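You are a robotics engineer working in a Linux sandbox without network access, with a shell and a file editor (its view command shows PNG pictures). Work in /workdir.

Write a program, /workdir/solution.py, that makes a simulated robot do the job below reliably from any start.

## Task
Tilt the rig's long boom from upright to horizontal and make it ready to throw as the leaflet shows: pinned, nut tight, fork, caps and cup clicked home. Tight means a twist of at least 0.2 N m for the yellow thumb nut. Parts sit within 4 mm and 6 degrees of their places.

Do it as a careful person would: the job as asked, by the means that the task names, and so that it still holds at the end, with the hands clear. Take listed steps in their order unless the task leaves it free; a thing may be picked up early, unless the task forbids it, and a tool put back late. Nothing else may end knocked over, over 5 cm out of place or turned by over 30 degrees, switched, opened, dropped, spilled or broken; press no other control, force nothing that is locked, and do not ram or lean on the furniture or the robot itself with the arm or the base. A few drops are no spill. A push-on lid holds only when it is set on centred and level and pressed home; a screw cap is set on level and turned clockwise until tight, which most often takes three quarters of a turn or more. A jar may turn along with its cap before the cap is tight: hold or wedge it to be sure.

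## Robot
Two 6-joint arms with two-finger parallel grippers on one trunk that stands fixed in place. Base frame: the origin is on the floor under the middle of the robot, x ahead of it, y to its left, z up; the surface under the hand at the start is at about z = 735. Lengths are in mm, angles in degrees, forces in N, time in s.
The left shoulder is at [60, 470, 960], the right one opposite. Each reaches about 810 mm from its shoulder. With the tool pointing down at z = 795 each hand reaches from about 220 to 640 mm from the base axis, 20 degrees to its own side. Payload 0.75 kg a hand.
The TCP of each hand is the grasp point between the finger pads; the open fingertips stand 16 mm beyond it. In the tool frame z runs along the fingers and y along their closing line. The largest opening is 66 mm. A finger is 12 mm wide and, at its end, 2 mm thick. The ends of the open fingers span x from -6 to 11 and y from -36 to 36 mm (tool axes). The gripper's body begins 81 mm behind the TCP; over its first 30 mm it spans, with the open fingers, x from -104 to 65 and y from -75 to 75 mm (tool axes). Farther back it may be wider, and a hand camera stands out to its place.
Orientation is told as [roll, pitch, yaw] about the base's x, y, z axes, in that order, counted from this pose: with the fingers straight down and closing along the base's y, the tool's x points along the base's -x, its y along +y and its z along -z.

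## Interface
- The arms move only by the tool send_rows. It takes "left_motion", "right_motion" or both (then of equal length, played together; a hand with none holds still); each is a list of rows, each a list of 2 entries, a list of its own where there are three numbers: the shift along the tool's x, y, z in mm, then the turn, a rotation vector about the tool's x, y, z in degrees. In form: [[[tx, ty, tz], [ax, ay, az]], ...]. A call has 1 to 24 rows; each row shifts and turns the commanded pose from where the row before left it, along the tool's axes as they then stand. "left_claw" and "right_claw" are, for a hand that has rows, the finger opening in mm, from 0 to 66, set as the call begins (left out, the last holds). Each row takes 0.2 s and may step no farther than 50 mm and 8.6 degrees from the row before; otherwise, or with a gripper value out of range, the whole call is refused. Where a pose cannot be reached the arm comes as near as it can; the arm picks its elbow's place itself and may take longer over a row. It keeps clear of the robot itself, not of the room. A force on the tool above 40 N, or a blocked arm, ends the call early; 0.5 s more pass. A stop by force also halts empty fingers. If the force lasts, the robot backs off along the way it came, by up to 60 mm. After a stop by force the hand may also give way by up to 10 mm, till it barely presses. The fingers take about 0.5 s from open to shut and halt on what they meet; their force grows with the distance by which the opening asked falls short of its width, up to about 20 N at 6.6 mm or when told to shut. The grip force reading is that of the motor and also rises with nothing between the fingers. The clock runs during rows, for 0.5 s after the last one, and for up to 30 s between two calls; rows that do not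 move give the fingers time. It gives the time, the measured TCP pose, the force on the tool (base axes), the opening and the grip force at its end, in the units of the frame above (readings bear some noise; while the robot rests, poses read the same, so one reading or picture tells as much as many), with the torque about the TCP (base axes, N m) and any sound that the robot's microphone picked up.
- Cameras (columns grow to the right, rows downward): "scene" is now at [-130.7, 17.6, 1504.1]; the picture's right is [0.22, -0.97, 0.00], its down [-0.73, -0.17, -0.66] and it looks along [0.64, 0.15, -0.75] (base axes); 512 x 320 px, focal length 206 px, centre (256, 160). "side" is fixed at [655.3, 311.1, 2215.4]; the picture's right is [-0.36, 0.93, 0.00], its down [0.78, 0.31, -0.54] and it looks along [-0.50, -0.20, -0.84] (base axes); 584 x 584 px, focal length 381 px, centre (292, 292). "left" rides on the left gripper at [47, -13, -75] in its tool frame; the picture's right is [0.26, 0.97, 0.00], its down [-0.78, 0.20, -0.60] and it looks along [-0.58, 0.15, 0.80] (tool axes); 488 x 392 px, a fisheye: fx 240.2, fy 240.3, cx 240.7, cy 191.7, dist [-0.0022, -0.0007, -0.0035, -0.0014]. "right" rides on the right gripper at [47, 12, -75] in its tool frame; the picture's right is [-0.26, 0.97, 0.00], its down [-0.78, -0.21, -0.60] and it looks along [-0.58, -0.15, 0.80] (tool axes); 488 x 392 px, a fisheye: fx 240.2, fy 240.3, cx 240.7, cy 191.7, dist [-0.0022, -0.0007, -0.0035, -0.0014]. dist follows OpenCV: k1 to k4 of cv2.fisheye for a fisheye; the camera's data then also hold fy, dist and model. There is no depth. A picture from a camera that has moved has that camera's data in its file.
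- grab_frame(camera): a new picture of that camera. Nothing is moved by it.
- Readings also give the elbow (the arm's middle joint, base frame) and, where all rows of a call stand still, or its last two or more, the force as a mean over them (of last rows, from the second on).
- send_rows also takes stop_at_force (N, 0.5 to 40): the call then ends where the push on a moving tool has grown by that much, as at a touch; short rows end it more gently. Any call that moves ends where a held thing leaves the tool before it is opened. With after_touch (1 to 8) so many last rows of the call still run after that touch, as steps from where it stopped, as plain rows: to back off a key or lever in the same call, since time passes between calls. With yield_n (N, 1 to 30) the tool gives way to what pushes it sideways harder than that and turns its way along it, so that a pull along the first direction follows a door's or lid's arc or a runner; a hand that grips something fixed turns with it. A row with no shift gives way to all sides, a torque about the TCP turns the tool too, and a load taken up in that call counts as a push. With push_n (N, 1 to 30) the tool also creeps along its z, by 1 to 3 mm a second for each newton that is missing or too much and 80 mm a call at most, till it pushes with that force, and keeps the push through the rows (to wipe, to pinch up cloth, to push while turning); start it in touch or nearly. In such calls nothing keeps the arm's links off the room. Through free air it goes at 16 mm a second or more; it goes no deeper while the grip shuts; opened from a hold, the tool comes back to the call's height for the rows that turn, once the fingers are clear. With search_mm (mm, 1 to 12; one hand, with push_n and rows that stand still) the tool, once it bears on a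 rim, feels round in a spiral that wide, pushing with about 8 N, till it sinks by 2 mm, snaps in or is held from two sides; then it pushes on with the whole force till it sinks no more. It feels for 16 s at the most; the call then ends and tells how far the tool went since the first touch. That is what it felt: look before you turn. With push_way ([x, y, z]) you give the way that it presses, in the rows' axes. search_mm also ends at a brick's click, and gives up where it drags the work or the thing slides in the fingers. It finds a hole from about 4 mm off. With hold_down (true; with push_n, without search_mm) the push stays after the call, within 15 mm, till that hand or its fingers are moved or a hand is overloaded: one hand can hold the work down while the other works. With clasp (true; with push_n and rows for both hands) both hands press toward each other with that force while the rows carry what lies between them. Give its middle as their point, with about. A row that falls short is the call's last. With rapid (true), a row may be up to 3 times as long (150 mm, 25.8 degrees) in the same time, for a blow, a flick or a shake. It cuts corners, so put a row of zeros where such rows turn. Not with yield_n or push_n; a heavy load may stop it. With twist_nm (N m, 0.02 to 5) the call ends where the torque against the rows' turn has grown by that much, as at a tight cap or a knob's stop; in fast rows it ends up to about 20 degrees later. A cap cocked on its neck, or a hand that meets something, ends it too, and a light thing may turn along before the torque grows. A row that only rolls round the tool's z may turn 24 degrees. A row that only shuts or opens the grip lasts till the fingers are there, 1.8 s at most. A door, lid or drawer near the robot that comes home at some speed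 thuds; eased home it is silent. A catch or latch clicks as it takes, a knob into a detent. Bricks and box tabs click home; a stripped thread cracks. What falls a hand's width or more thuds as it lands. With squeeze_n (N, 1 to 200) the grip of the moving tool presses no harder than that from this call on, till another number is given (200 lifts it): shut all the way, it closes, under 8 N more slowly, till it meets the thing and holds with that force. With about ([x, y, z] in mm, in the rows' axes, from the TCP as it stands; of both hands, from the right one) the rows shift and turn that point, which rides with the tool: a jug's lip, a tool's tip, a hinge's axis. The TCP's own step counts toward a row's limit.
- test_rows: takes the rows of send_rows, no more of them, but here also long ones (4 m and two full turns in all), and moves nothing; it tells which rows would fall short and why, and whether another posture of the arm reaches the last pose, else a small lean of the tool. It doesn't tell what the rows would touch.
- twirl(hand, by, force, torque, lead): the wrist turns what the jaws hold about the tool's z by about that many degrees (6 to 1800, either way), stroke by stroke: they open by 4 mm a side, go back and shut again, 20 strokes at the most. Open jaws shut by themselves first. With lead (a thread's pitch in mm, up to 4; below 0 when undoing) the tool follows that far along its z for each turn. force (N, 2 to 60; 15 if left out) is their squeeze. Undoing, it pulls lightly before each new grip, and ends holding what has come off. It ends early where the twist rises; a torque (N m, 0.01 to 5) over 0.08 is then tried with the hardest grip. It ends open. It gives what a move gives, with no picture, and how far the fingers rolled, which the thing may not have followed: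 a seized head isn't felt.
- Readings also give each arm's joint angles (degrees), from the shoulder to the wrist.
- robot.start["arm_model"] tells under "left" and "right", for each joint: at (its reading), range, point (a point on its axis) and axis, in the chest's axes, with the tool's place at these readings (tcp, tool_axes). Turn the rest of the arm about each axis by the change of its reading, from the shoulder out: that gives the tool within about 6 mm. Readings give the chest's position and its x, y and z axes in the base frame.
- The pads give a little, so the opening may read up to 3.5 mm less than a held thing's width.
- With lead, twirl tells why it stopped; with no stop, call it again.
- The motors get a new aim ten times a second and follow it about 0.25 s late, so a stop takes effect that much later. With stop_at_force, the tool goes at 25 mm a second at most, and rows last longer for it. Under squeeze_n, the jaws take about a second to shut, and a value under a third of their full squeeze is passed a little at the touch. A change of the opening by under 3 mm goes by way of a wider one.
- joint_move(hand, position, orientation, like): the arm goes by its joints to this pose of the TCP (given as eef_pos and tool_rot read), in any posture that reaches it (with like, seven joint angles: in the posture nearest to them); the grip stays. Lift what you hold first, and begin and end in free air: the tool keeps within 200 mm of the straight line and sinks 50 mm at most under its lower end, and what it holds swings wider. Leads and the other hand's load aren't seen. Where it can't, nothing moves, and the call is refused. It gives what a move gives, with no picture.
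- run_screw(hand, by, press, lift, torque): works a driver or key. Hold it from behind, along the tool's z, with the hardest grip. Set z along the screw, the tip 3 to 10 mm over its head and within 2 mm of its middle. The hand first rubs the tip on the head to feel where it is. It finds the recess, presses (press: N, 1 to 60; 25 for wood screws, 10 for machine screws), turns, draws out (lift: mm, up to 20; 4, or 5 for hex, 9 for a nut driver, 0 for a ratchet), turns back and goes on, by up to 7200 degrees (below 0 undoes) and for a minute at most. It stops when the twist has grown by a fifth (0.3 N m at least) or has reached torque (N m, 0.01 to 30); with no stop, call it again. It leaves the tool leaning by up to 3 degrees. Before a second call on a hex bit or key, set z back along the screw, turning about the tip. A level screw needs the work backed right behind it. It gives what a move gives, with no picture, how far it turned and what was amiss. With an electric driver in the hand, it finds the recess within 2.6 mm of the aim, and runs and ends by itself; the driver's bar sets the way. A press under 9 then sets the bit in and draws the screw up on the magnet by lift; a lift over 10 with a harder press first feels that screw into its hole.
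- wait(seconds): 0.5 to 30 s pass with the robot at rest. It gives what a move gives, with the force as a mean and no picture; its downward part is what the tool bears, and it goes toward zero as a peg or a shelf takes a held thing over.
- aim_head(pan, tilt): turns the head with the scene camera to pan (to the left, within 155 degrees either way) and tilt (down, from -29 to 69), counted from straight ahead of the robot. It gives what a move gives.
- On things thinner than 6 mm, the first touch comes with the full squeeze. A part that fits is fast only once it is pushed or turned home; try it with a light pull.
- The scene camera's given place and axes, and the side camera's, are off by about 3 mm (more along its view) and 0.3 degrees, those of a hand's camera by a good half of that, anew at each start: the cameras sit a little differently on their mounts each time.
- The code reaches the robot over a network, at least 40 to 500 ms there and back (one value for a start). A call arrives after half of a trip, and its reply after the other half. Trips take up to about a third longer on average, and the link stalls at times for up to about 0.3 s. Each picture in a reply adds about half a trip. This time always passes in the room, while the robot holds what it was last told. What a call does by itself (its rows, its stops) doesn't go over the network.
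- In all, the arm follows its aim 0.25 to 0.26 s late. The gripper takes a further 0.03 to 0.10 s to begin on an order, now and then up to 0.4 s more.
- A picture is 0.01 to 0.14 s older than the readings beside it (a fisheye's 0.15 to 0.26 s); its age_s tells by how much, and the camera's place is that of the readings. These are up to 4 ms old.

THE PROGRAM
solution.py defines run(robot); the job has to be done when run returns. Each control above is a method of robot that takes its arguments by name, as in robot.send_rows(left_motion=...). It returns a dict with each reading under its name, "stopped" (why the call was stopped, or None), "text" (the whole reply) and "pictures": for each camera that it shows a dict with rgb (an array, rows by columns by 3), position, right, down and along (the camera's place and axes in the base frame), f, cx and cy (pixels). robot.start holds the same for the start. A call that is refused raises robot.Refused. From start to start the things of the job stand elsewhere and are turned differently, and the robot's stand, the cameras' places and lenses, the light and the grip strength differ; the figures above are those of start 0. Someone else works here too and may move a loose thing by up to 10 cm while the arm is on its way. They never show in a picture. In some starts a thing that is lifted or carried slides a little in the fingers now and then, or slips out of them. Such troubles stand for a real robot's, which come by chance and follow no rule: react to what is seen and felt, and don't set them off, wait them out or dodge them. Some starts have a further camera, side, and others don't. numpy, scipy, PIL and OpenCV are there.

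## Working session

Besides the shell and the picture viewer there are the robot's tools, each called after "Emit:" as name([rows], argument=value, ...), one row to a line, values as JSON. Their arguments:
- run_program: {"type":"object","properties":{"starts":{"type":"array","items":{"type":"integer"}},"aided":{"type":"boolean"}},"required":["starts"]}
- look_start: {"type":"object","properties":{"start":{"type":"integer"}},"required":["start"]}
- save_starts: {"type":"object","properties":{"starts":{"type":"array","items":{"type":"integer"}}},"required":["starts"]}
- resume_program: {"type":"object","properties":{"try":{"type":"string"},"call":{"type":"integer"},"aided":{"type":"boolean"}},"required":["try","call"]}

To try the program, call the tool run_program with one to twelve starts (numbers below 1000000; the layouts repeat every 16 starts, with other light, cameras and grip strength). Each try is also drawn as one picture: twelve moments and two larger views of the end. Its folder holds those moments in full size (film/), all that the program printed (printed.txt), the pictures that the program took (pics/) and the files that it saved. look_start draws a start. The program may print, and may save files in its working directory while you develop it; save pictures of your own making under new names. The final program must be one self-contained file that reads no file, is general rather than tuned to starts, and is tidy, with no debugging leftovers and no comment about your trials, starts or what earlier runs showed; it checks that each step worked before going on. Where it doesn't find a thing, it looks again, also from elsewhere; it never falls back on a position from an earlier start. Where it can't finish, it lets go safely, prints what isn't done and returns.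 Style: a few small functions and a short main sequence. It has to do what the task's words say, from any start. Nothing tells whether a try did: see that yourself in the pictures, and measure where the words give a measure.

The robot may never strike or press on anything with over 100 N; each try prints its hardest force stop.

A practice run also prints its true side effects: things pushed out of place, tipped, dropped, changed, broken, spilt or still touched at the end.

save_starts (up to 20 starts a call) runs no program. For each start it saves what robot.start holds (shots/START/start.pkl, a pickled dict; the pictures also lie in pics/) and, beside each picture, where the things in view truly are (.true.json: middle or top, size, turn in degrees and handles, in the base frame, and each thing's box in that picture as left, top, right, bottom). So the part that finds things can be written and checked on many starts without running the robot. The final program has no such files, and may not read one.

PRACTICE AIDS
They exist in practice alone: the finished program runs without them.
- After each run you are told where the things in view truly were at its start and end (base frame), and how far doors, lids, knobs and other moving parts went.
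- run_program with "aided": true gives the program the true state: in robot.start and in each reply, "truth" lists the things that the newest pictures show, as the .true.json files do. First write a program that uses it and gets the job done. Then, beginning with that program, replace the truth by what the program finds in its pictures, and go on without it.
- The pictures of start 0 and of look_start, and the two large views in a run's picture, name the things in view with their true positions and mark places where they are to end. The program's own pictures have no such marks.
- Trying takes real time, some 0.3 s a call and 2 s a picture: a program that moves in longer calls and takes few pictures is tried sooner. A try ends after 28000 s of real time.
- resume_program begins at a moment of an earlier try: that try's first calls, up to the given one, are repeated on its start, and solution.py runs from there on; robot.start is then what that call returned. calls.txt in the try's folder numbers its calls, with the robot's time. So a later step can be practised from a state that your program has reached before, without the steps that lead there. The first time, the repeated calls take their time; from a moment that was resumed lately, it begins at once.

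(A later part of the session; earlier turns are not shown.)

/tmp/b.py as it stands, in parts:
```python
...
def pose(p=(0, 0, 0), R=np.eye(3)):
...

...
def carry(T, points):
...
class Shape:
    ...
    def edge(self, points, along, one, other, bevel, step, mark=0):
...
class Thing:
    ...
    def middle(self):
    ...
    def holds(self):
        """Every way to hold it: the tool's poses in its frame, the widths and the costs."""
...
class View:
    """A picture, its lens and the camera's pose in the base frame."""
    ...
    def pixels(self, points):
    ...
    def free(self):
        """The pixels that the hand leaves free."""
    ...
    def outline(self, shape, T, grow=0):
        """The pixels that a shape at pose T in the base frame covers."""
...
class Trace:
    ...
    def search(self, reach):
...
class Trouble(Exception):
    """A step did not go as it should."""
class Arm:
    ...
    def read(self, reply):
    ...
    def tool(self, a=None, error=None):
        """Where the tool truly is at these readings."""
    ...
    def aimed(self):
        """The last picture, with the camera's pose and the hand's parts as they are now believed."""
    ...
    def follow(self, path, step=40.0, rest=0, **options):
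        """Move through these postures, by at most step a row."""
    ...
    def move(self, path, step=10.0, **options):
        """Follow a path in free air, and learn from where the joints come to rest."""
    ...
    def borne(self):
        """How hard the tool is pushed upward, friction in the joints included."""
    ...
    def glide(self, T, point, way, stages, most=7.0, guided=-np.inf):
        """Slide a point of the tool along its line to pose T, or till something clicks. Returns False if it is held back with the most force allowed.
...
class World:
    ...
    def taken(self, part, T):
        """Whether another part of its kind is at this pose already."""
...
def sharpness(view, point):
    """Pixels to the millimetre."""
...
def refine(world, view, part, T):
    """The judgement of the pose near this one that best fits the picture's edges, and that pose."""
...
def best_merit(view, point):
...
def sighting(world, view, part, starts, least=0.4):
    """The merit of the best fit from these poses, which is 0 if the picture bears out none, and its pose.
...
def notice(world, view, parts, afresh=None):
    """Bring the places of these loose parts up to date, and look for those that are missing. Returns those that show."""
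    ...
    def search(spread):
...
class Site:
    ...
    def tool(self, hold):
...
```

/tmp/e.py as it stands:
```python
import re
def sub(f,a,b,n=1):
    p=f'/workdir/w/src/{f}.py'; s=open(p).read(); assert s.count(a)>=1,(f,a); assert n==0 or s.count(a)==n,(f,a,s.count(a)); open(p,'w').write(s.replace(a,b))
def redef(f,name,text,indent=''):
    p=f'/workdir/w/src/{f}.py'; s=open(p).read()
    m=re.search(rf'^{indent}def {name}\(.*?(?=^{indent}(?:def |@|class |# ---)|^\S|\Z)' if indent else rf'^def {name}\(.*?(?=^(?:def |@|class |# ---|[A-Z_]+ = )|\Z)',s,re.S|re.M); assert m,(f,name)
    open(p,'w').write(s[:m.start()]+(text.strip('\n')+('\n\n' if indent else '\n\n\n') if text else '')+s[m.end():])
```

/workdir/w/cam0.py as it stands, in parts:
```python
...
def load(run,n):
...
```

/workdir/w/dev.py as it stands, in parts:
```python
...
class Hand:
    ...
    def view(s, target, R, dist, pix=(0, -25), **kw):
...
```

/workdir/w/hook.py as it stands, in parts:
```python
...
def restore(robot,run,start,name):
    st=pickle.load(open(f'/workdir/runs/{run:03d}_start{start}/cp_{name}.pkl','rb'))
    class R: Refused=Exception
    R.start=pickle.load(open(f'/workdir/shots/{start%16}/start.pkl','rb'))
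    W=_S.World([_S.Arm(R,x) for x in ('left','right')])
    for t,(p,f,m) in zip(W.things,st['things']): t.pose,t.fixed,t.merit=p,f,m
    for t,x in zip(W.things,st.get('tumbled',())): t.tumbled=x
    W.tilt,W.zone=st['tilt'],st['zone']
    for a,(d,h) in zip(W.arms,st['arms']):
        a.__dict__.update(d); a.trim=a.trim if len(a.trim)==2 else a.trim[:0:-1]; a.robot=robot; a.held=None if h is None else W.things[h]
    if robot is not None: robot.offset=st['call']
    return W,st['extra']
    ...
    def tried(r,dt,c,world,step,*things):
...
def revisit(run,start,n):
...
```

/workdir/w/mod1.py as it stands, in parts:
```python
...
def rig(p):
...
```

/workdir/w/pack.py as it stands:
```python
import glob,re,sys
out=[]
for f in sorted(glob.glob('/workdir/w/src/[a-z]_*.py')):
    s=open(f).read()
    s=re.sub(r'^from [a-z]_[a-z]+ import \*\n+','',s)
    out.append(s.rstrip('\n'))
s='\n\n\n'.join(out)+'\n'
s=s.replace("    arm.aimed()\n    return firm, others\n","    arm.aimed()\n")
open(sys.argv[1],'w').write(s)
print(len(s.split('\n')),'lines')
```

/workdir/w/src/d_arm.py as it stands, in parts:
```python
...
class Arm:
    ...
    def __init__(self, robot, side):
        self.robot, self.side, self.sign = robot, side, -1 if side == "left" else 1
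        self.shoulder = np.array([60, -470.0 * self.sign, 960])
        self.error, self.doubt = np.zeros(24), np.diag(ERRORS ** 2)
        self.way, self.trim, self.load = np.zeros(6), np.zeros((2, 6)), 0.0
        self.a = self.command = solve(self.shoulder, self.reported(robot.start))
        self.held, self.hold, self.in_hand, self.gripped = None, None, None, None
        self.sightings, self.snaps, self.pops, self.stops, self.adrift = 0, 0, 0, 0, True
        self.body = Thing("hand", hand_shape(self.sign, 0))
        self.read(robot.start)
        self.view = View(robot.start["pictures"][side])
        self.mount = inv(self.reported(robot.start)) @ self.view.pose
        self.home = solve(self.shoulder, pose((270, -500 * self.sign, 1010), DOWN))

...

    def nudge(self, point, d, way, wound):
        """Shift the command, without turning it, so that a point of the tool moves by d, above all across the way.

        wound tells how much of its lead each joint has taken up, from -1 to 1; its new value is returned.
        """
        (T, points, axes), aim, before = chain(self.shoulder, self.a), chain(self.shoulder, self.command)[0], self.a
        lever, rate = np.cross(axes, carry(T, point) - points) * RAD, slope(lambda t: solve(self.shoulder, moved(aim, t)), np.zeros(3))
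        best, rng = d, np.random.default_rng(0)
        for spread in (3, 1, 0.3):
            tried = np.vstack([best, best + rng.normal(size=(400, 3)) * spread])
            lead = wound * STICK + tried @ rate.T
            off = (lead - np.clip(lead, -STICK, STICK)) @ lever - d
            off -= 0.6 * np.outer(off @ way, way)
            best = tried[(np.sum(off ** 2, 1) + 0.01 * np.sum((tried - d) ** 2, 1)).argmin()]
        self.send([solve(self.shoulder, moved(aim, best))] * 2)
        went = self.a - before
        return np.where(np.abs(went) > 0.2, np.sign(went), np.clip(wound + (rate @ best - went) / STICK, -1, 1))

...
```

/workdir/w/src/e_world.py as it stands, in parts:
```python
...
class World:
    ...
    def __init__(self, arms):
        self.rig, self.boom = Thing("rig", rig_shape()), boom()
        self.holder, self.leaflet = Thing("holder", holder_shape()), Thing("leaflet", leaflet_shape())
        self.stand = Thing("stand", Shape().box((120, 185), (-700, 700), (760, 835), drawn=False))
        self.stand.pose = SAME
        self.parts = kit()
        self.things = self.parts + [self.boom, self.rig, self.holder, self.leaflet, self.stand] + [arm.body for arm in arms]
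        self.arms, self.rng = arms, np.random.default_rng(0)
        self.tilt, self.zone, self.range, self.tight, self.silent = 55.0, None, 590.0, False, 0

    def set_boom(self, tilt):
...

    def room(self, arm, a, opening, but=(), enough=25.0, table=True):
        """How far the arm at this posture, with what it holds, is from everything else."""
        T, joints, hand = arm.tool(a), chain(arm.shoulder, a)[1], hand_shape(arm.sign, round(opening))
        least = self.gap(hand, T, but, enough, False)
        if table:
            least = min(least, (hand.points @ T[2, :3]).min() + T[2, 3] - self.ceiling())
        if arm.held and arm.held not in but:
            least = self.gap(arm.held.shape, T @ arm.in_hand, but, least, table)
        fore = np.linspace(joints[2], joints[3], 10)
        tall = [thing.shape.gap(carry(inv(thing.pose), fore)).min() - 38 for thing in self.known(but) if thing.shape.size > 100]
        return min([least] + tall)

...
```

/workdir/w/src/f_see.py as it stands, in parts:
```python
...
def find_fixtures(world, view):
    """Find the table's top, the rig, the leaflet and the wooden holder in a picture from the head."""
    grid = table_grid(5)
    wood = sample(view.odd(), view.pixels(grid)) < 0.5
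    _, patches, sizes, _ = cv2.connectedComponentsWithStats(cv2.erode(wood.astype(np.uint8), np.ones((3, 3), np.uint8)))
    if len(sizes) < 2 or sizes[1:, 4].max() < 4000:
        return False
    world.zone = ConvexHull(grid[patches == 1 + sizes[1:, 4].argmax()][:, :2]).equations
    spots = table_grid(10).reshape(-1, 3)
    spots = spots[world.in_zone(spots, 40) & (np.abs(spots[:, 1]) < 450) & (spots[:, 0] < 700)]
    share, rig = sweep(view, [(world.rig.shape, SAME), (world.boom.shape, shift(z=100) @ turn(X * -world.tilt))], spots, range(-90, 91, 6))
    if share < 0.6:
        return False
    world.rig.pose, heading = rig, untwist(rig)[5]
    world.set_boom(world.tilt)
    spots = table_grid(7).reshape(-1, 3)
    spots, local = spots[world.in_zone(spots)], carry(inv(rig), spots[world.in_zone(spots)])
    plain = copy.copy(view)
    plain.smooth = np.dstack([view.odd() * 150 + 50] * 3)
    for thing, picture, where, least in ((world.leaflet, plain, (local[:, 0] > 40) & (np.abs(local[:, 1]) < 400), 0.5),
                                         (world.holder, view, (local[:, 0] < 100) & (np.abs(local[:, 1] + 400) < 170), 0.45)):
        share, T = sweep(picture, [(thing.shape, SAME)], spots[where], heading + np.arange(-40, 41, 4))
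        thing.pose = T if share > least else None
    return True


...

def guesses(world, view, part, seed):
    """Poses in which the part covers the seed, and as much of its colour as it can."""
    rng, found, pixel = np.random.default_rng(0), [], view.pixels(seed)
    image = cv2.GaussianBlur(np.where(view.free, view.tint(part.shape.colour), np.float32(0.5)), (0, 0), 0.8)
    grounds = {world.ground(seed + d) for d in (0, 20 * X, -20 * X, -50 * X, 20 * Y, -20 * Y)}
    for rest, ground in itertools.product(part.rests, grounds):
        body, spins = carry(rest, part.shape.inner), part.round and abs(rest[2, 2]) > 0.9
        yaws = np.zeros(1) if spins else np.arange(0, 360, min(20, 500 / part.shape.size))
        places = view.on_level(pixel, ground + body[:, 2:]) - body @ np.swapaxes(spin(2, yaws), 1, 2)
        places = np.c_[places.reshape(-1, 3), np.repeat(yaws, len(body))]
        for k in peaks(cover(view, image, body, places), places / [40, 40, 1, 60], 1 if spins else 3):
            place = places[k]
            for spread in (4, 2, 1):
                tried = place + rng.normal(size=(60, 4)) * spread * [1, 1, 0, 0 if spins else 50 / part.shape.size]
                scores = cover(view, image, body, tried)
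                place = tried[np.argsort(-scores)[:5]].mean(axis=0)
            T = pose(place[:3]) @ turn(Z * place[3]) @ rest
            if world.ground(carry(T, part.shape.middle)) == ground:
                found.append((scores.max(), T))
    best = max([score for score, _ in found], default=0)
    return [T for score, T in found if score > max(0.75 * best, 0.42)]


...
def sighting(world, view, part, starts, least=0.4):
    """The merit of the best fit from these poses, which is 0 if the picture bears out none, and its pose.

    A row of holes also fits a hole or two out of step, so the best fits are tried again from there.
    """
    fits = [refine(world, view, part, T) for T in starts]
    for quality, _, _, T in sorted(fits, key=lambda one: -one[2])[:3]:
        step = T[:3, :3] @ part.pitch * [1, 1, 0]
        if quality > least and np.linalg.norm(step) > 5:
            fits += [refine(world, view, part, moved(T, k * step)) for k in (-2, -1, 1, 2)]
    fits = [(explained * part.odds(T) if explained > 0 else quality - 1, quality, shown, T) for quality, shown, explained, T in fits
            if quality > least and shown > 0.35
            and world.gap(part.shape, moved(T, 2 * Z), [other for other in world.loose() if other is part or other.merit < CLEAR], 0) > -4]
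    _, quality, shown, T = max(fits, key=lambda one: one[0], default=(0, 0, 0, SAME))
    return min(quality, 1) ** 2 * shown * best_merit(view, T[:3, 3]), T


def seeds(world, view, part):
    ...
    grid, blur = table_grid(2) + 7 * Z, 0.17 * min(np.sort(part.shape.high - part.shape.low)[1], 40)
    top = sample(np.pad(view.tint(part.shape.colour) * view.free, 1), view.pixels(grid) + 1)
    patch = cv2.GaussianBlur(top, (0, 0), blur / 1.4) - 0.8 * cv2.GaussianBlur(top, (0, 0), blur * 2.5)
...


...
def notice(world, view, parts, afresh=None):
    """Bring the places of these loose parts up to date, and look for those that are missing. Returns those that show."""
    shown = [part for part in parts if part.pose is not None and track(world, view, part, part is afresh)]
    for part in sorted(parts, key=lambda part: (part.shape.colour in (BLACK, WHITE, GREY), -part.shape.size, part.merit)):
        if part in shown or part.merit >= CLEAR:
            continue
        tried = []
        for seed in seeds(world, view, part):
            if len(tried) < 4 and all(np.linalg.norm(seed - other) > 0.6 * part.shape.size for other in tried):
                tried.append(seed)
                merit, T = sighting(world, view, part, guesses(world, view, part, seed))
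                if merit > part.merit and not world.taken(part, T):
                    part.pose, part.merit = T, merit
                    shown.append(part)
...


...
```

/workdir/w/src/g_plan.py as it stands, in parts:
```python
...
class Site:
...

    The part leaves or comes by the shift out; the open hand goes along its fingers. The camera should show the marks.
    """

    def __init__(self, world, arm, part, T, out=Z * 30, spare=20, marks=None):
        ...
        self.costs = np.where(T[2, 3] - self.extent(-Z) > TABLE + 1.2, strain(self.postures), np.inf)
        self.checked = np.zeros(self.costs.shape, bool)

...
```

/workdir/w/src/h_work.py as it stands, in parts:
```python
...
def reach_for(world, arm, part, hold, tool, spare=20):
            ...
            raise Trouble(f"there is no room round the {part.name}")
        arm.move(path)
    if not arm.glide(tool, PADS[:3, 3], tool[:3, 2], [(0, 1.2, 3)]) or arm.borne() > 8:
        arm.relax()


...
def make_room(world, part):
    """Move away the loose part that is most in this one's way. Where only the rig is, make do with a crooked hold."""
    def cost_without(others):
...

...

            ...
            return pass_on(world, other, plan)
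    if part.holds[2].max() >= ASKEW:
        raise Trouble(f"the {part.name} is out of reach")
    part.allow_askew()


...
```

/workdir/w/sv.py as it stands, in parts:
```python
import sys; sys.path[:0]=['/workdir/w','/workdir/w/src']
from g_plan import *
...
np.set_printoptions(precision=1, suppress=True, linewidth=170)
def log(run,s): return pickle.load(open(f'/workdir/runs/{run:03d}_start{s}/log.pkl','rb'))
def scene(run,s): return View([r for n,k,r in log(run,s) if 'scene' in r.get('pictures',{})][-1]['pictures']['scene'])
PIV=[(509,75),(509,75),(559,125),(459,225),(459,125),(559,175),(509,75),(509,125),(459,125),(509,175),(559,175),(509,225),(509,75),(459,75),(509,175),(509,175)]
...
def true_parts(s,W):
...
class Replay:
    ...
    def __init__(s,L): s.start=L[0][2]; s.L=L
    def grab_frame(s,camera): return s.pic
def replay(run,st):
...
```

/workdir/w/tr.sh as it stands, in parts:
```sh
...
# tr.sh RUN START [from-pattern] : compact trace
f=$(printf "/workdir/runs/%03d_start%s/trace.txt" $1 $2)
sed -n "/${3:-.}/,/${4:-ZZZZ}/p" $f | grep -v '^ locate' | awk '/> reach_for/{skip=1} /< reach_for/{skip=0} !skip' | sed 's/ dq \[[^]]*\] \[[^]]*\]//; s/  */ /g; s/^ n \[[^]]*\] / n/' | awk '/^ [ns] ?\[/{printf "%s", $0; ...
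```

```bash
cd /workdir/w; cat > /tmp/reg.py <<'EOF'
import sys,os
SRC=os.environ.get('SRC','/workdir/w/src')
sys.path[:0]=[SRC]
import h_work
from h_work import *
sys.path.append('/workdir/w')
from hook import *
from sv import true_parts
import glob
cv2.setNumThreads(1)
for d in sorted(glob.glob('/workdir/runs/%s_start*'%os.environ['A'])):
    run,s=int(d.split('/')[-1][:3]),int(d.split('start')[-1]); t=time.time()
    L=pickle.load(open(d+'/log.pkl','rb'))
    def pic(i,c):
        P=L[i][2]['pictures']
        return View((pickle.load(open(f'{d}/{P}','rb')) if isinstance(P,str) else P)[c])
    W,_=restore(None,run,s,'v1')
    for p in W.parts: p.pose,p.merit=None,0
    notice(W,pic([i for i,x in enumerate(L) if x[0]=='grab_frame' and x[1]['camera']=='scene'][-1],'scene'),W.parts)
    txt=open(d+'/trace.txt').read(); n=min(len(re.findall(r'^look',txt[:txt.index('\npick')],re.M)),5); tp=true_parts(s,W)
    worst=0
    for k in range(1,n+1):
        W2,(side,i)=restore(None,run,s,f'v{k}'); arm=W2.arms[side=='right']; arm.view=pic(i,side); arm.aimed()
        notice(W,arm.view,W.parts)
        err=[min(np.linalg.norm(p.middle()-q) for nm,q,y in tp if nm==p.name) if p.pose is not None else -1 for p in W.parts]
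        worst=max([worst]+[p.merit for p,e in zip(W.parts,err) if e>30])
    print(run,s,'%.0fs'%(time.time()-t),'ph%.2f'%worst,'weak',sum(p.merit<CLEAR for p in W.parts),' '.join('%s%s:%.2f:%.0f'%(p.name[:3],'(side)'*bool(p.round and p.pose is not None and p.pose[2,2]<.9),p.merit,e) for p,e in zip(W.parts,err) if e>8 or e<0 or (p.round and p.pose[2,2]<.9)),flush=True)
EOF
(OMP_NUM_THREADS=1 OPENBLAS_NUM_THREADS=1 SRC=/tmp/src_035 A='03[135]' python - < /tmp/reg.py > /tmp/reg_old.txt 2>&1 &)
python - <<'EOF'
exec(open('/tmp/e.py').read())
# neighbours
sub('e_world','''        self.tilt, self.zone, self.range, self.tight, self.silent = 55.0, None, 590.0, False, 0
''','''        self.tilt, self.zone, self.range, self.edge, self.tight, self.silent = 55.0, None, 590.0, np.inf, False, 0
''')
sub('e_world','''        least = self.gap(hand, T, but, enough, False)
''','''        least = self.gap(hand, T, but, min(enough, self.off_neighbours(carry(T, hand.points))), False)
''')
sub('e_world','''    def room(self''','''    def off_neighbours(self, points):
        """How far points are from the room taken by other people's work, to the left and the right of the rig's place."""
        _, y, z = carry(inv(self.rig.pose), points).T
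        return np.maximum(z - 70, np.minimum(y + self.range, self.edge + 55 - y)).min()

    def room(self''')
sub('f_see','''    plain = copy.copy(view)
''','''    plain, world.edge = copy.copy(view), local[:, 1].max()
''')
# sightings
sub('f_see','''    return min(quality, 1) ** 2 * shown * best_merit''','''    return (min(quality, 1) * shown) ** 2 * best_merit''')
sub('f_see','''        if part in shown or part.merit >= CLEAR:
            continue
''','''        if part.merit >= 2 * CLEAR:
            continue
''')
sub('f_see','''            if len(tried) < 4 and all(np.linalg.norm(seed - other) > 0.6 * part.shape.size for other in tried):
                tried.append(seed)
                merit, T = sighting(world, view, part, guesses(world, view, part, seed))
                if merit > part.merit and not world.taken(part, T):
''','''            wanted = part.merit * (1 if part.merit < CLEAR else 1.6)
            if len(tried) < 4 and best_merit(view, seed) > wanted and all(np.linalg.norm(seed - other) > 0.6 * part.shape.size for other in tried):
                tried.append(seed)
                merit, T = sighting(world, view, part, guesses(world, view, part, seed))
                if merit > wanted and not world.taken(part, T):
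''')
sub('f_see','''and look for those that are missing.''','''and look for those that are missing or doubtful.''')
sub('f_see','''    """Poses in which the part covers the seed, and as much of its colour as it can."""
    rng, found, pixel = np.random.default_rng(0), [], view.pixels(seed)
    image = cv2.GaussianBlur(np.where(view.free, view.tint(part.shape.colour), np.float32(0.5)), (0, 0), 0.8)
''','''    """Poses in which the part covers the seed, and as much of its colour as it can."""
    rng, found, pixel = np.random.default_rng(0), [], view.pixels(seed)
    image = cv2.GaussianBlur(np.where(view.free, likeness(world, view, part), np.float32(0.5)), (0, 0), 0.8)
''')
sub('f_see','''def guesses(''','''def likeness(world, view, part):
    """How much each pixel speaks for a part. Where the dark rig shows, black says little."""
    tint = view.tint(part.shape.colour)
    if part.shape.colour != BLACK:
        return tint
    return np.where(view.outline(world.rig.shape, world.rig.pose), 0.35 * tint, tint)


def guesses(''')
sub('f_see','''np.pad(view.tint(part.shape.colour) * view.free, 1)''','''np.pad(likeness(world, view, part) * view.free, 1)''')
EOF
sed -i "s/    W.tilt,W.zone=st\['tilt'\],st\['zone'\]/    W.tilt,W.zone=st['tilt'],st['zone']; g=_S.table_grid(7).reshape(-1,3); W.edge=_S.carry(_S.inv(W.rig.pose),g[W.in_zone(g)])[:,1].max()/" hook.py
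cat > /tmp/x.py <<'EOF'
import sys; sys.path[:0]=['/workdir/w','/workdir/w/src']
from hook import *
from h_work import *
np.set_printoptions(suppress=True,linewidth=200,precision=1)
for n in (1,2,3,4,5,7,8,9,10,11,12,13,14,16,18):
    W,arm=revisit(35,121,n); v=arm.view
    cap=W.parts[4]; cap.pose=None; cap.merit=0
    seed=carry(W.rig.pose,(-50.6,-16.7,7))
    out=[]
    for T in guesses(W,v,cap,seed):
        q,sh,ex,T2=refine(W,v,cap,T)
        out.append('%s q%.2f s%.2f e%.0f d%.1f'%('U' if T2[2,2]>.9 else 'S',q,sh,ex,np.linalg.norm(carry(T2,cap.shape.middle)-seed)))
    notice(W,v,[cap])
    print(n,'%.1f'%sharpness(v,seed),' | '.join(out[:3]),'==>',cap.pose is not None and '%.2f %.0f %.1f'%(cap.merit,cap.pose[2,2],np.linalg.norm(cap.middle()-seed)),W.edge.round())
EOF
python - < /tmp/x.py
```

```text
1 1.0 U q0.67 s1.00 e5 d0.1 | S q0.47 s0.97 e2 d2.4 | S q0.49 s1.00 e2 d3.5 ==> 0.41 1 234.3 292.0
2 1.0 U q0.00 s0.00 e0 d1.2 | S q0.65 s0.30 e2 d2.4 | S q0.70 s0.18 e1 d1.3 ==> 0.02 0 180.2 292.0
3 0.8 U q0.61 s1.00 e3 d0.2 | S q0.64 s1.00 e3 d1.7 | S q0.59 s1.00 e3 d1.3 ==> 0.22 1 0.2 292.0
4 1.0 U q0.67 s1.00 e5 d0.1 | S q0.54 s1.00 e3 d1.9 | S q0.63 s1.00 e4 d0.9 ==> 0.34 1 0.1 292.0
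5 0.6 U q0.69 s1.00 e3 d0.6 | S q0.68 s1.00 e3 d1.3 | S q0.60 s1.00 e2 d2.8 ==> 0.20 1 0.6 292.0
7 0.7 U q0.73 s1.00 e3 d1.5 | S q0.80 s1.00 e4 d2.4 | S q0.73 s1.00 e3 d1.2 ==> 0.26 1 1.4 292.0
8 1.0 U q0.63 s1.00 e4 d0.2 | S q0.52 s1.00 e3 d2.5 | S q0.53 s1.00 e3 d2.6 ==> 0.31 1 0.1 292.0
9 1.2 U q0.63 s1.00 e5 d0.3 | S q0.52 s1.00 e3 d2.2 | S q0.59 s1.00 e4 d1.6 ==> 0.37 1 0.6 292.0
10 1.6 U q0.79 s1.00 e9 d0.1 | S q0.48 s1.00 e4 d1.1 | S q0.43 s1.00 e3 d0.5 ==> 0.61 1 0.2 292.0
11 2.0 U q0.80 s1.00 e10 d0.1 | S q0.38 s1.00 e2 d0.6 | S q0.67 s1.00 e7 d1.2 ==> 0.64 1 0.1 292.0
12 1.0 U q0.81 s1.00 e6 d0.1 | S q0.60 s1.00 e3 d1.2 | S q0.62 s1.00 e3 d0.9 ==> False 292.0
13 1.0 U q0.78 s1.00 e6 d0.2 | S q0.69 s1.00 e4 d1.0 | S q0.56 s1.00 e3 d0.8 ==> 0.46 1 0.2 292.0
14 1.1 U q0.71 s1.00 e6 d0.1 | S q0.49 s1.00 e3 d1.4 | S q0.58 s1.00 e4 d0.7 ==> 0.42 1 0.1 292.0
16 1.3 U q0.76 s1.00 e7 d0.2 | S q0.60 s1.00 e4 d1.4 | S q0.52 s1.00 e4 d0.9 ==> 0.57 1 0.1 292.0
18 1.1 U q0.75 s1.00 e6 d0.1 | S q0.62 s1.00 e4 d1.4 | S q0.56 s1.00 e3 d0.5 ==> 0.50 1 0.1 292.0
```

```bash
cd /workdir/w; python - <<'EOF'
exec(open('/tmp/e.py').read())
sub('f_see','0.35 * tint','0.55 * tint')
sub('f_see','black says little','black says less')
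sub('d_arm','''        self.sightings, self.snaps, self.pops, self.stops, self.adrift = 0, 0, 0, 0, True
''','''        self.sightings, self.snaps, self.pops, self.stops, self.adrift, self.bumps = 0, 0, 0, 0, True, []
''')
sub('g_plan','''        self.checked = np.zeros''','''        for bump in arm.bumps[-4:]:
            self.costs += 3 * np.exp(-np.sum(((self.tools - bump) @ (0, 0, -100, 1)) ** 2, axis=-1) / 50 ** 2)
        self.checked = np.zeros''')
sub('g_plan','''The camera should show the marks.
''','''The camera should show the marks.
    Postures near one on the way to which the arm bumped into something are shunned.
''')
sub('h_work','''        arm.move(path)
    if not arm.glide(tool, PADS''','''        arm.approach(path)
    if not arm.glide(tool, PADS''')
sub('d_arm','''    def nudge(self''','''    def approach(self, path):
        """Follow a path that should be free. If the hand meets something, note the place and draw back."""
        start = self.a
        with contextlib.suppress(Trouble):
            self.move(path)
            if self.borne() < 18:
                return
        self.bumps.append(self.tool(path[-1]))
        self.follow([start], 10, rest=2)
        raise Trouble(f"the {self.side} hand met something")

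    def nudge(self''')
sub('h_work','''    if part.holds[2].max() >= ASKEW:
        raise''','''    if part.holds[2].max() >= ASKEW:
        part.merit = CLEAR / 3
        raise''')
sub('h_work','''Where only the rig is, make do with a crooked hold."""''','''Where only the rig is, make do with a crooked hold, or doubt the sighting."""''')
EOF
python - < /tmp/x.py | sed 's/|.*==>/==>/' | paste - - -; cat > /tmp/y.py <<'EOF'
import glob,re,numpy as np
b=[]
for f in glob.glob('/workdir/runs/03[1345]_start*/trace.txt'):
    on=False
    for l in open(f):
        if l.startswith('> reach_for'): on=True
        if l.startswith(('< reach_for','==')): on=False
        if on and l.startswith('   mv'): b.append((float(re.search(r'F \[([^]]*)\]',l).group(1).split(',')[2]),f.split('/')[-2]))
print(len(b),[x for x in sorted(b)[::-1] if x[1]!='035_start102'][:10])
EOF
python /tmp/y.py; cat /tmp/reg_old.txt
```

```text
1 1.0 U q0.66 s1.00 e5 d0.1 ==> 0.41 1 234.3 292.0	2 1.0 U q0.20 s0.55 e0 d10.9 ==> 0.02 0 180.2 292.0	3 0.8 U q0.60 s1.00 e3 d0.1 ==> 0.22 1 0.1 292.0
4 1.0 U q0.68 s1.00 e5 d0.1 ==> 0.34 1 0.1 292.0	5 0.6 U q0.69 s1.00 e3 d0.4 ==> 0.21 1 0.5 292.0	7 0.7 U q0.72 s1.00 e3 d1.5 ==> 0.26 1 1.4 292.0
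8 1.0 U q0.62 s1.00 e4 d0.3 ==> 0.31 1 0.2 292.0	9 1.2 U q0.63 s1.00 e5 d0.3 ==> 0.40 1 0.4 292.0	10 1.6 U q0.79 s1.00 e9 d0.2 ==> 0.62 1 0.2 292.0
11 2.0 U q0.82 s1.00 e11 d0.2 ==> 0.67 1 0.2 292.0	12 1.0 U q0.83 s1.00 e6 d0.1 ==> False 292.0	13 1.0 U q0.77 s1.00 e6 d0.2 ==> False 292.0
14 1.1 U q0.71 s1.00 e6 d0.1 ==> 0.43 1 0.1 292.0	16 1.3 U q0.75 s1.00 e7 d0.2 ==> 0.57 1 0.2 292.0	18 1.1 U q0.76 s1.00 e6 d0.1 ==> 0.52 1 0.1 292.0
2594 [(16.2, '035_start111'), (14.8, '033_start105'), (14.7, '031_start41'), (14.6, '033_start95'), (12.9, '031_start47'), (11.5, '035_start118'), (8.0, '035_start111'), (7.8, '035_start130'), (5.4, '035_start130'), (5.2, '033_start93')]
31 33 8s ph0.00 weak 1 
31 41 6s ph0.04 weak 3 ext:0.10:16 cap(side):0.14:3
31 44 6s ph0.12 weak 1 for:0.12:63
```

```bash
cd /workdir/w; wc -l src/*; cat /tmp/reg_old.txt | tail -40; cat /tmp/reg.py; nproc
```

```text
      0 src/__pycache__
    236 src/a_geom.py
    201 src/b_models.py
    280 src/c_vision.py
    364 src/d_arm.py
    153 src/e_world.py
    314 src/f_see.py
    120 src/g_plan.py
    571 src/h_work.py
   2239 total
31 33 8s ph0.00 weak 1 
31 41 6s ph0.04 weak 3 ext:0.10:16 cap(side):0.14:3
31 44 6s ph0.12 weak 1 for:0.12:63
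31 45 6s ph0.22 weak 2 for:0.13:65 ext:0.22:611 cup(side):0.11:19
31 47 5s ph0.11 weak 2 for:0.11:61 cap:0.00:-1
31 51 8s ph0.00 weak 0 
import sys,os
SRC=os.environ.get('SRC','/workdir/w/src')
sys.path[:0]=[SRC]
import h_work
from h_work import *
sys.path.append('/workdir/w')
from hook import *
from sv import true_parts
import glob
cv2.setNumThreads(1)
for d in sorted(glob.glob('/workdir/runs/%s_start*'%os.environ['A'])):
    run,s=int(d.split('/')[-1][:3]),int(d.split('start')[-1]); t=time.time()
    L=pickle.load(open(d+'/log.pkl','rb'))
    def pic(i,c):
        P=L[i][2]['pictures']
        return View((pickle.load(open(f'{d}/{P}','rb')) if isinstance(P,str) else P)[c])
    W,_=restore(None,run,s,'v1')
    for p in W.parts: p.pose,p.merit=None,0
    notice(W,pic([i for i,x in enumerate(L) if x[0]=='grab_frame' and x[1]['camera']=='scene'][-1],'scene'),W.parts)
    txt=open(d+'/trace.txt').read(); n=min(len(re.findall(r'^look',txt[:txt.index('\npick')],re.M)),5); tp=true_parts(s,W)
    worst=0
    for k in range(1,n+1):
        W2,(side,i)=restore(None,run,s,f'v{k}'); arm=W2.arms[side=='right']; arm.view=pic(i,side); arm.aimed()
        notice(W,arm.view,W.parts)
        err=[min(np.linalg.norm(p.middle()-q) for nm,q,y in tp if nm==p.name) if p.pose is not None else -1 for p in W.parts]
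        worst=max([worst]+[p.merit for p,e in zip(W.parts,err) if e>30])
    print(run,s,'%.0fs'%(time.time()-t),'ph%.2f'%worst,'weak',sum(p.merit<CLEAR for p in W.parts),' '.join('%s%s:%.2f:%.0f'%(p.name[:3],'(side)'*bool(p.round and p.pose is not None and p.pose[2,2]<.9),p.merit,e) for p,e in zip(W.parts,err) if e>8 or e<0 or (p.round and p.pose[2,2]<.9)),flush=True)
2wc: src/__pycache__: Is a directory
```

```bash
cd /workdir/w; ps aux | grep python | head; python pack.py /tmp/b.py; python lint.py /tmp/b.py | grep -v 'unused local'; diff -r /tmp/src_035 src -x __pycache__ ; wc -l /tmp/reg_old.txt
```

```text
agent     6017  0.0  0.0   4320  2536 ?        S    16:29   0:00 grep python
2232 lines
unused globals {'run'}
{'__dict__'}
diff -r -x __pycache__ /tmp/src_035/d_arm.py src/d_arm.py
69c69
<         self.sightings, self.snaps, self.pops, self.stops, self.adrift = 0, 0, 0, 0, True
---
>         self.sightings, self.snaps, self.pops, self.stops, self.adrift, self.bumps = 0, 0, 0, 0, True, []
243a244,254
> 
>     def approach(self, path):
>         """Follow a path that should be free. If the hand meets something, note the place and draw back."""
>         start = self.a
>         with contextlib.suppress(Trouble):
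>             self.move(path)
>             if self.borne() < 18:
>                 return
>         self.bumps.append(self.tool(path[-1]))
>         self.follow([start], 10, rest=2)
>         raise Trouble(f"the {self.side} hand met something")
diff -r -x __pycache__ /tmp/src_035/e_world.py src/e_world.py
24c24
<         self.tilt, self.zone, self.range, self.tight, self.silent = 55.0, None, 590.0, False, 0
---
>         self.tilt, self.zone, self.range, self.edge, self.tight, self.silent = 55.0, None, 590.0, np.inf, False, 0
96a97,101
>     def off_neighbours(self, points):
>         """How far points are from the room taken by other people's work, to the left and the right of the rig's place."""
>         _, y, z = carry(inv(self.rig.pose), points).T
>         return np.maximum(z - 70, np.minimum(y + self.range, self.edge + 55 - y)).min()
> 
100c105
<         least = self.gap(hand, T, but, enough, False)
---
>         least = self.gap(hand, T, but, min(enough, self.off_neighbours(carry(T, hand.points))), False)
diff -r -x __pycache__ /tmp/src_035/f_see.py src/f_see.py
28c28
<     plain = copy.copy(view)
---
>     plain, world.edge = copy.copy(view), local[:, 1].max()
42a43,50
> def likeness(world, view, part):
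>     """How much each pixel speaks for a part. Where the dark rig shows, black says less."""
>     tint = view.tint(part.shape.colour)
>     if part.shape.colour != BLACK:
>         return tint
>     return np.where(view.outline(world.rig.shape, world.rig.pose), 0.55 * tint, tint)
> 
> 
46c54
<     image = cv2.GaussianBlur(np.where(view.free, view.tint(part.shape.colour), np.float32(0.5)), (0, 0), 0.8)
---
>     image = cv2.GaussianBlur(np.where(view.free, likeness(world, view, part), np.float32(0.5)), (0, 0), 0.8)
111c119
<     return min(quality, 1) ** 2 * shown * best_merit(view, T[:3, 3]), T
---
>     return (min(quality, 1) * shown) ** 2 * best_merit(view, T[:3, 3]), T
117c125
<     top = sample(np.pad(view.tint(part.shape.colour) * view.free, 1), view.pixels(grid) + 1)
---
>     top = sample(np.pad(likeness(world, view, part) * view.free, 1), view.pixels(grid) + 1)
146c154
<     """Bring the places of these loose parts up to date, and look for those that are missing. Returns those that show."""
---
>     """Bring the places of these loose parts up to date, and look for those that are missing or doubtful. Returns those that show."""
149c157
<         if part in shown or part.merit >= CLEAR:
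---
>         if part.merit >= 2 * CLEAR:
153c161,162
<             if len(tried) < 4 and all(np.linalg.norm(seed - other) > 0.6 * part.shape.size for other in tried):
---
>             wanted = part.merit * (1 if part.merit < CLEAR else 1.6)
>             if len(tried) < 4 and best_merit(view, seed) > wanted and all(np.linalg.norm(seed - other) > 0.6 * part.shape.size for other in tried):
156c165
<                 if merit > part.merit and not world.taken(part, T):
---
>                 if merit > wanted and not world.taken(part, T):
diff -r -x __pycache__ /tmp/src_035/g_plan.py src/g_plan.py
9a10
>     Postures near one on the way to which the arm bumped into something are shunned.
17a19,20
>         for bump in arm.bumps[-4:]:
>             self.costs += 3 * np.exp(-np.sum(((self.tools - bump) @ (0, 0, -100, 1)) ** 2, axis=-1) / 50 ** 2)
diff -r -x __pycache__ /tmp/src_035/h_work.py src/h_work.py
33c33
<         arm.move(path)
---
>         arm.approach(path)
190c190
<     """Move away the loose part that is most in this one's way. Where only the rig is, make do with a crooked hold."""
---
>     """Move away the loose part that is most in this one's way. Where only the rig is, make do with a crooked hold, or doubt the sighting."""
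204a205
>         part.merit = CLEAR / 3
6 /tmp/reg_old.txt
```

```bash
cd /workdir/w; (OMP_NUM_THREADS=1 A='03[15]' timeout 200 python - < /tmp/reg.py > /tmp/reg_new.txt 2>&1 &) ; sleep 100; cat /tmp/reg_new.txt; echo; cat /tmp/reg_old.txt
```

```text
31 33 8s ph0.23 weak 1 
31 41 7s ph0.00 weak 1 
31 44 8s ph0.00 weak 2 
31 45 8s ph0.10 weak 3 ext:0.33:8
31 47 6s ph0.07 weak 2 for:0.07:61 cap:0.00:-1
31 51 8s ph0.00 weak 1 
31 55 9s ph0.03 weak 4 cap:0.03:365
31 56 8s ph0.00 weak 2 nut(side):0.07:11
31 58 6s ph0.00 weak 0 
31 59 6s ph0.02 weak 1 cap:0.02:257
31 68 8s ph0.00 weak 1 
31 70 9s ph0.00 weak 0 
35 102 8s ph0.00 weak 1 

31 33 8s ph0.00 weak 1 
31 41 6s ph0.04 weak 3 ext:0.10:16 cap(side):0.14:3
31 44 6s ph0.12 weak 1 for:0.12:63
31 45 6s ph0.22 weak 2 for:0.13:65 ext:0.22:611 cup(side):0.11:19
31 47 5s ph0.11 weak 2 for:0.11:61 cap:0.00:-1
31 51 8s ph0.00 weak 0 
31 55 8s ph0.08 weak 4 cap:0.08:365
31 56 7s ph0.00 weak 1 nut(side):0.15:11
31 58 6s ph0.00 weak 0 
31 59 5s ph0.05 weak 1 cap:0.05:257
31 68 6s ph0.14 weak 1 
31 70 5s ph0.00 weak 0 cap(side):0.16:3
33 100 7s ph0.03 weak 1 
33 101 4s ph0.00 weak 0 
33 105 4s ph0.00 weak 0 cap(side):0.18:3
33 109 5s ph0.25 weak 1 ext:0.25:614
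33 86 6s ph0.13 weak 0 
33 92 4s ph0.00 weak 1 
33 93 7s ph0.00 weak 0 
33 95 5s ph0.17 weak 1 cap(side):0.17:125 cap:0.00:-1
33 96 4s ph0.16 weak 0 
33 97 7s ph0.00 weak 1 
33 98 7s ph0.54 weak 0 cap:0.54:275
33 99 6s ph0.00 weak 0 
```

```bash
cd /workdir/w; pkill -f "python3.13 -$" ; cat /tmp/reg_new.txt | tail -n +13; python pack.py /workdir/solution.py; rm -rf /tmp/src_036; cp -r src /tmp/src_036; cp /workdir/solution.py /tmp/solution_036.py; N=25 timeout 200 python - < /tmp/smoke.py | tail -12; sed -n 20,45p src/h_work.py; sed -n 225,262p src/d_arm.py
```

```text
35 102 8s ph0.00 weak 1 
35 109 7s ph0.00 weak 0 
35 111 8s ph0.00 weak 2 
35 112 9s ph0.00 weak 1 cap:0.00:-1
35 113 8s ph0.00 weak 1 
35 115 8s ph0.00 weak 1 
35 116 8s ph0.00 weak 3 
35 117 7s ph0.00 weak 1 
35 118 8s ph0.00 weak 1 
35 121 6s ph0.00 weak 1 
2232 lines
smoke ok
    """Bring the open fingers round a part, looking on the way."""
    opening = min(part.holds[1][hold] + spare, 66)
    go(world, arm, arm.angles(tool @ shift(z=-50)), opening)
    for back in (22, 8):
        if part not in look(world, arm, around(world, tool), part) and not part.fixed:
            part.lose()
            raise Trouble(f"the {part.name} is not where it was")
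        before, tool = tool, nearest(part.pose @ part.twins @ part.holds[0][hold], tool)
        if np.linalg.norm(untwist(inv(before) @ tool) / [8, 8, 8, 15, 15, 15]) > 1:
            raise Trouble(f"the {part.name} has moved")
        path = arm.line(tool @ shift(z=-back))
        if world.room(arm, arm.angles(tool), opening, [part], table=False) < -0.5:
            raise Trouble(f"there is no room round the {part.name}")
        arm.approach(path)
    if not arm.glide(tool, PADS[:3, 3], tool[:3, 2], [(0, 1.2, 3)]) or arm.borne() > 8:
        arm.relax()


def grip(arm, part, width):
    """Shut the fingers on a part."""
    arm.send([arm.command] * 5, claw=0)
    if not width - 5 < arm.opening < width + 3:
        let_go(arm, width + 12 - arm.opening)
        part.tumbled = True
        raise Trouble(f"the {part.name} is not between the fingers")

    def miss(self, T, point):
        """By how much a point of the tool has still to move for the tool to have this pose."""
        return carry(T, point) - carry(self.tool(), point)

    def anchor(self):
        """In free air, give the arm its command outright, since a sum of rows drifts."""
        T = chain(self.shoulder, self.command)[0]
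        turned = Rotation.from_matrix(T[:3, :3] @ DOWN).as_euler("xyz", degrees=True)
        with contextlib.suppress(Trouble):
            self.call("joint_move", hand=self.side, position=T[:3, 3].tolist(), orientation=turned.tolist(),
                      like=self.reply[self.side + "_joint angles"])
            self.adrift = False

    def move(self, path, step=10.0, **options):
        """Follow a path in free air, and learn from where the joints come to rest."""
        start = self.a
        self.follow(path, step, rest=2, **options)
        slot, driven = ((self.way > 0).astype(int), range(6)), (path[-1] - start) * self.way > 0.3
        self.trim[slot] = np.clip(self.trim[slot] + 0.6 * driven * (path[-1] - self.a) * (not self.adrift), -1.5, 1.5)

    def approach(self, path):
        """Follow a path that should be free. If the hand meets something, note the place and draw back."""
        start = self.a
        with contextlib.suppress(Trouble):
            self.move(path)
            if self.borne() < 18:
                return
        self.bumps.append(self.tool(path[-1]))
        self.follow([start], 10, rest=2)
        raise Trouble(f"the {self.side} hand met something")

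    def nudge(self, point, d, way, wound):
        """Shift the command, without turning it, so that a point of the tool moves by d, above all across the way.

        wound tells how much of its lead each joint has taken up, from -1 to 1; its new value is returned.
        """
        (T, points, axes), aim, before = chain(self.shoulder, self.a), chain(self.shoulder, self.command)[0], self.a
        lever, rate = np.cross(axes, carry(T, point) - points) * RAD, slope(lambda t: solve(self.shoulder, moved(aim, t)), np.zeros(3))
```

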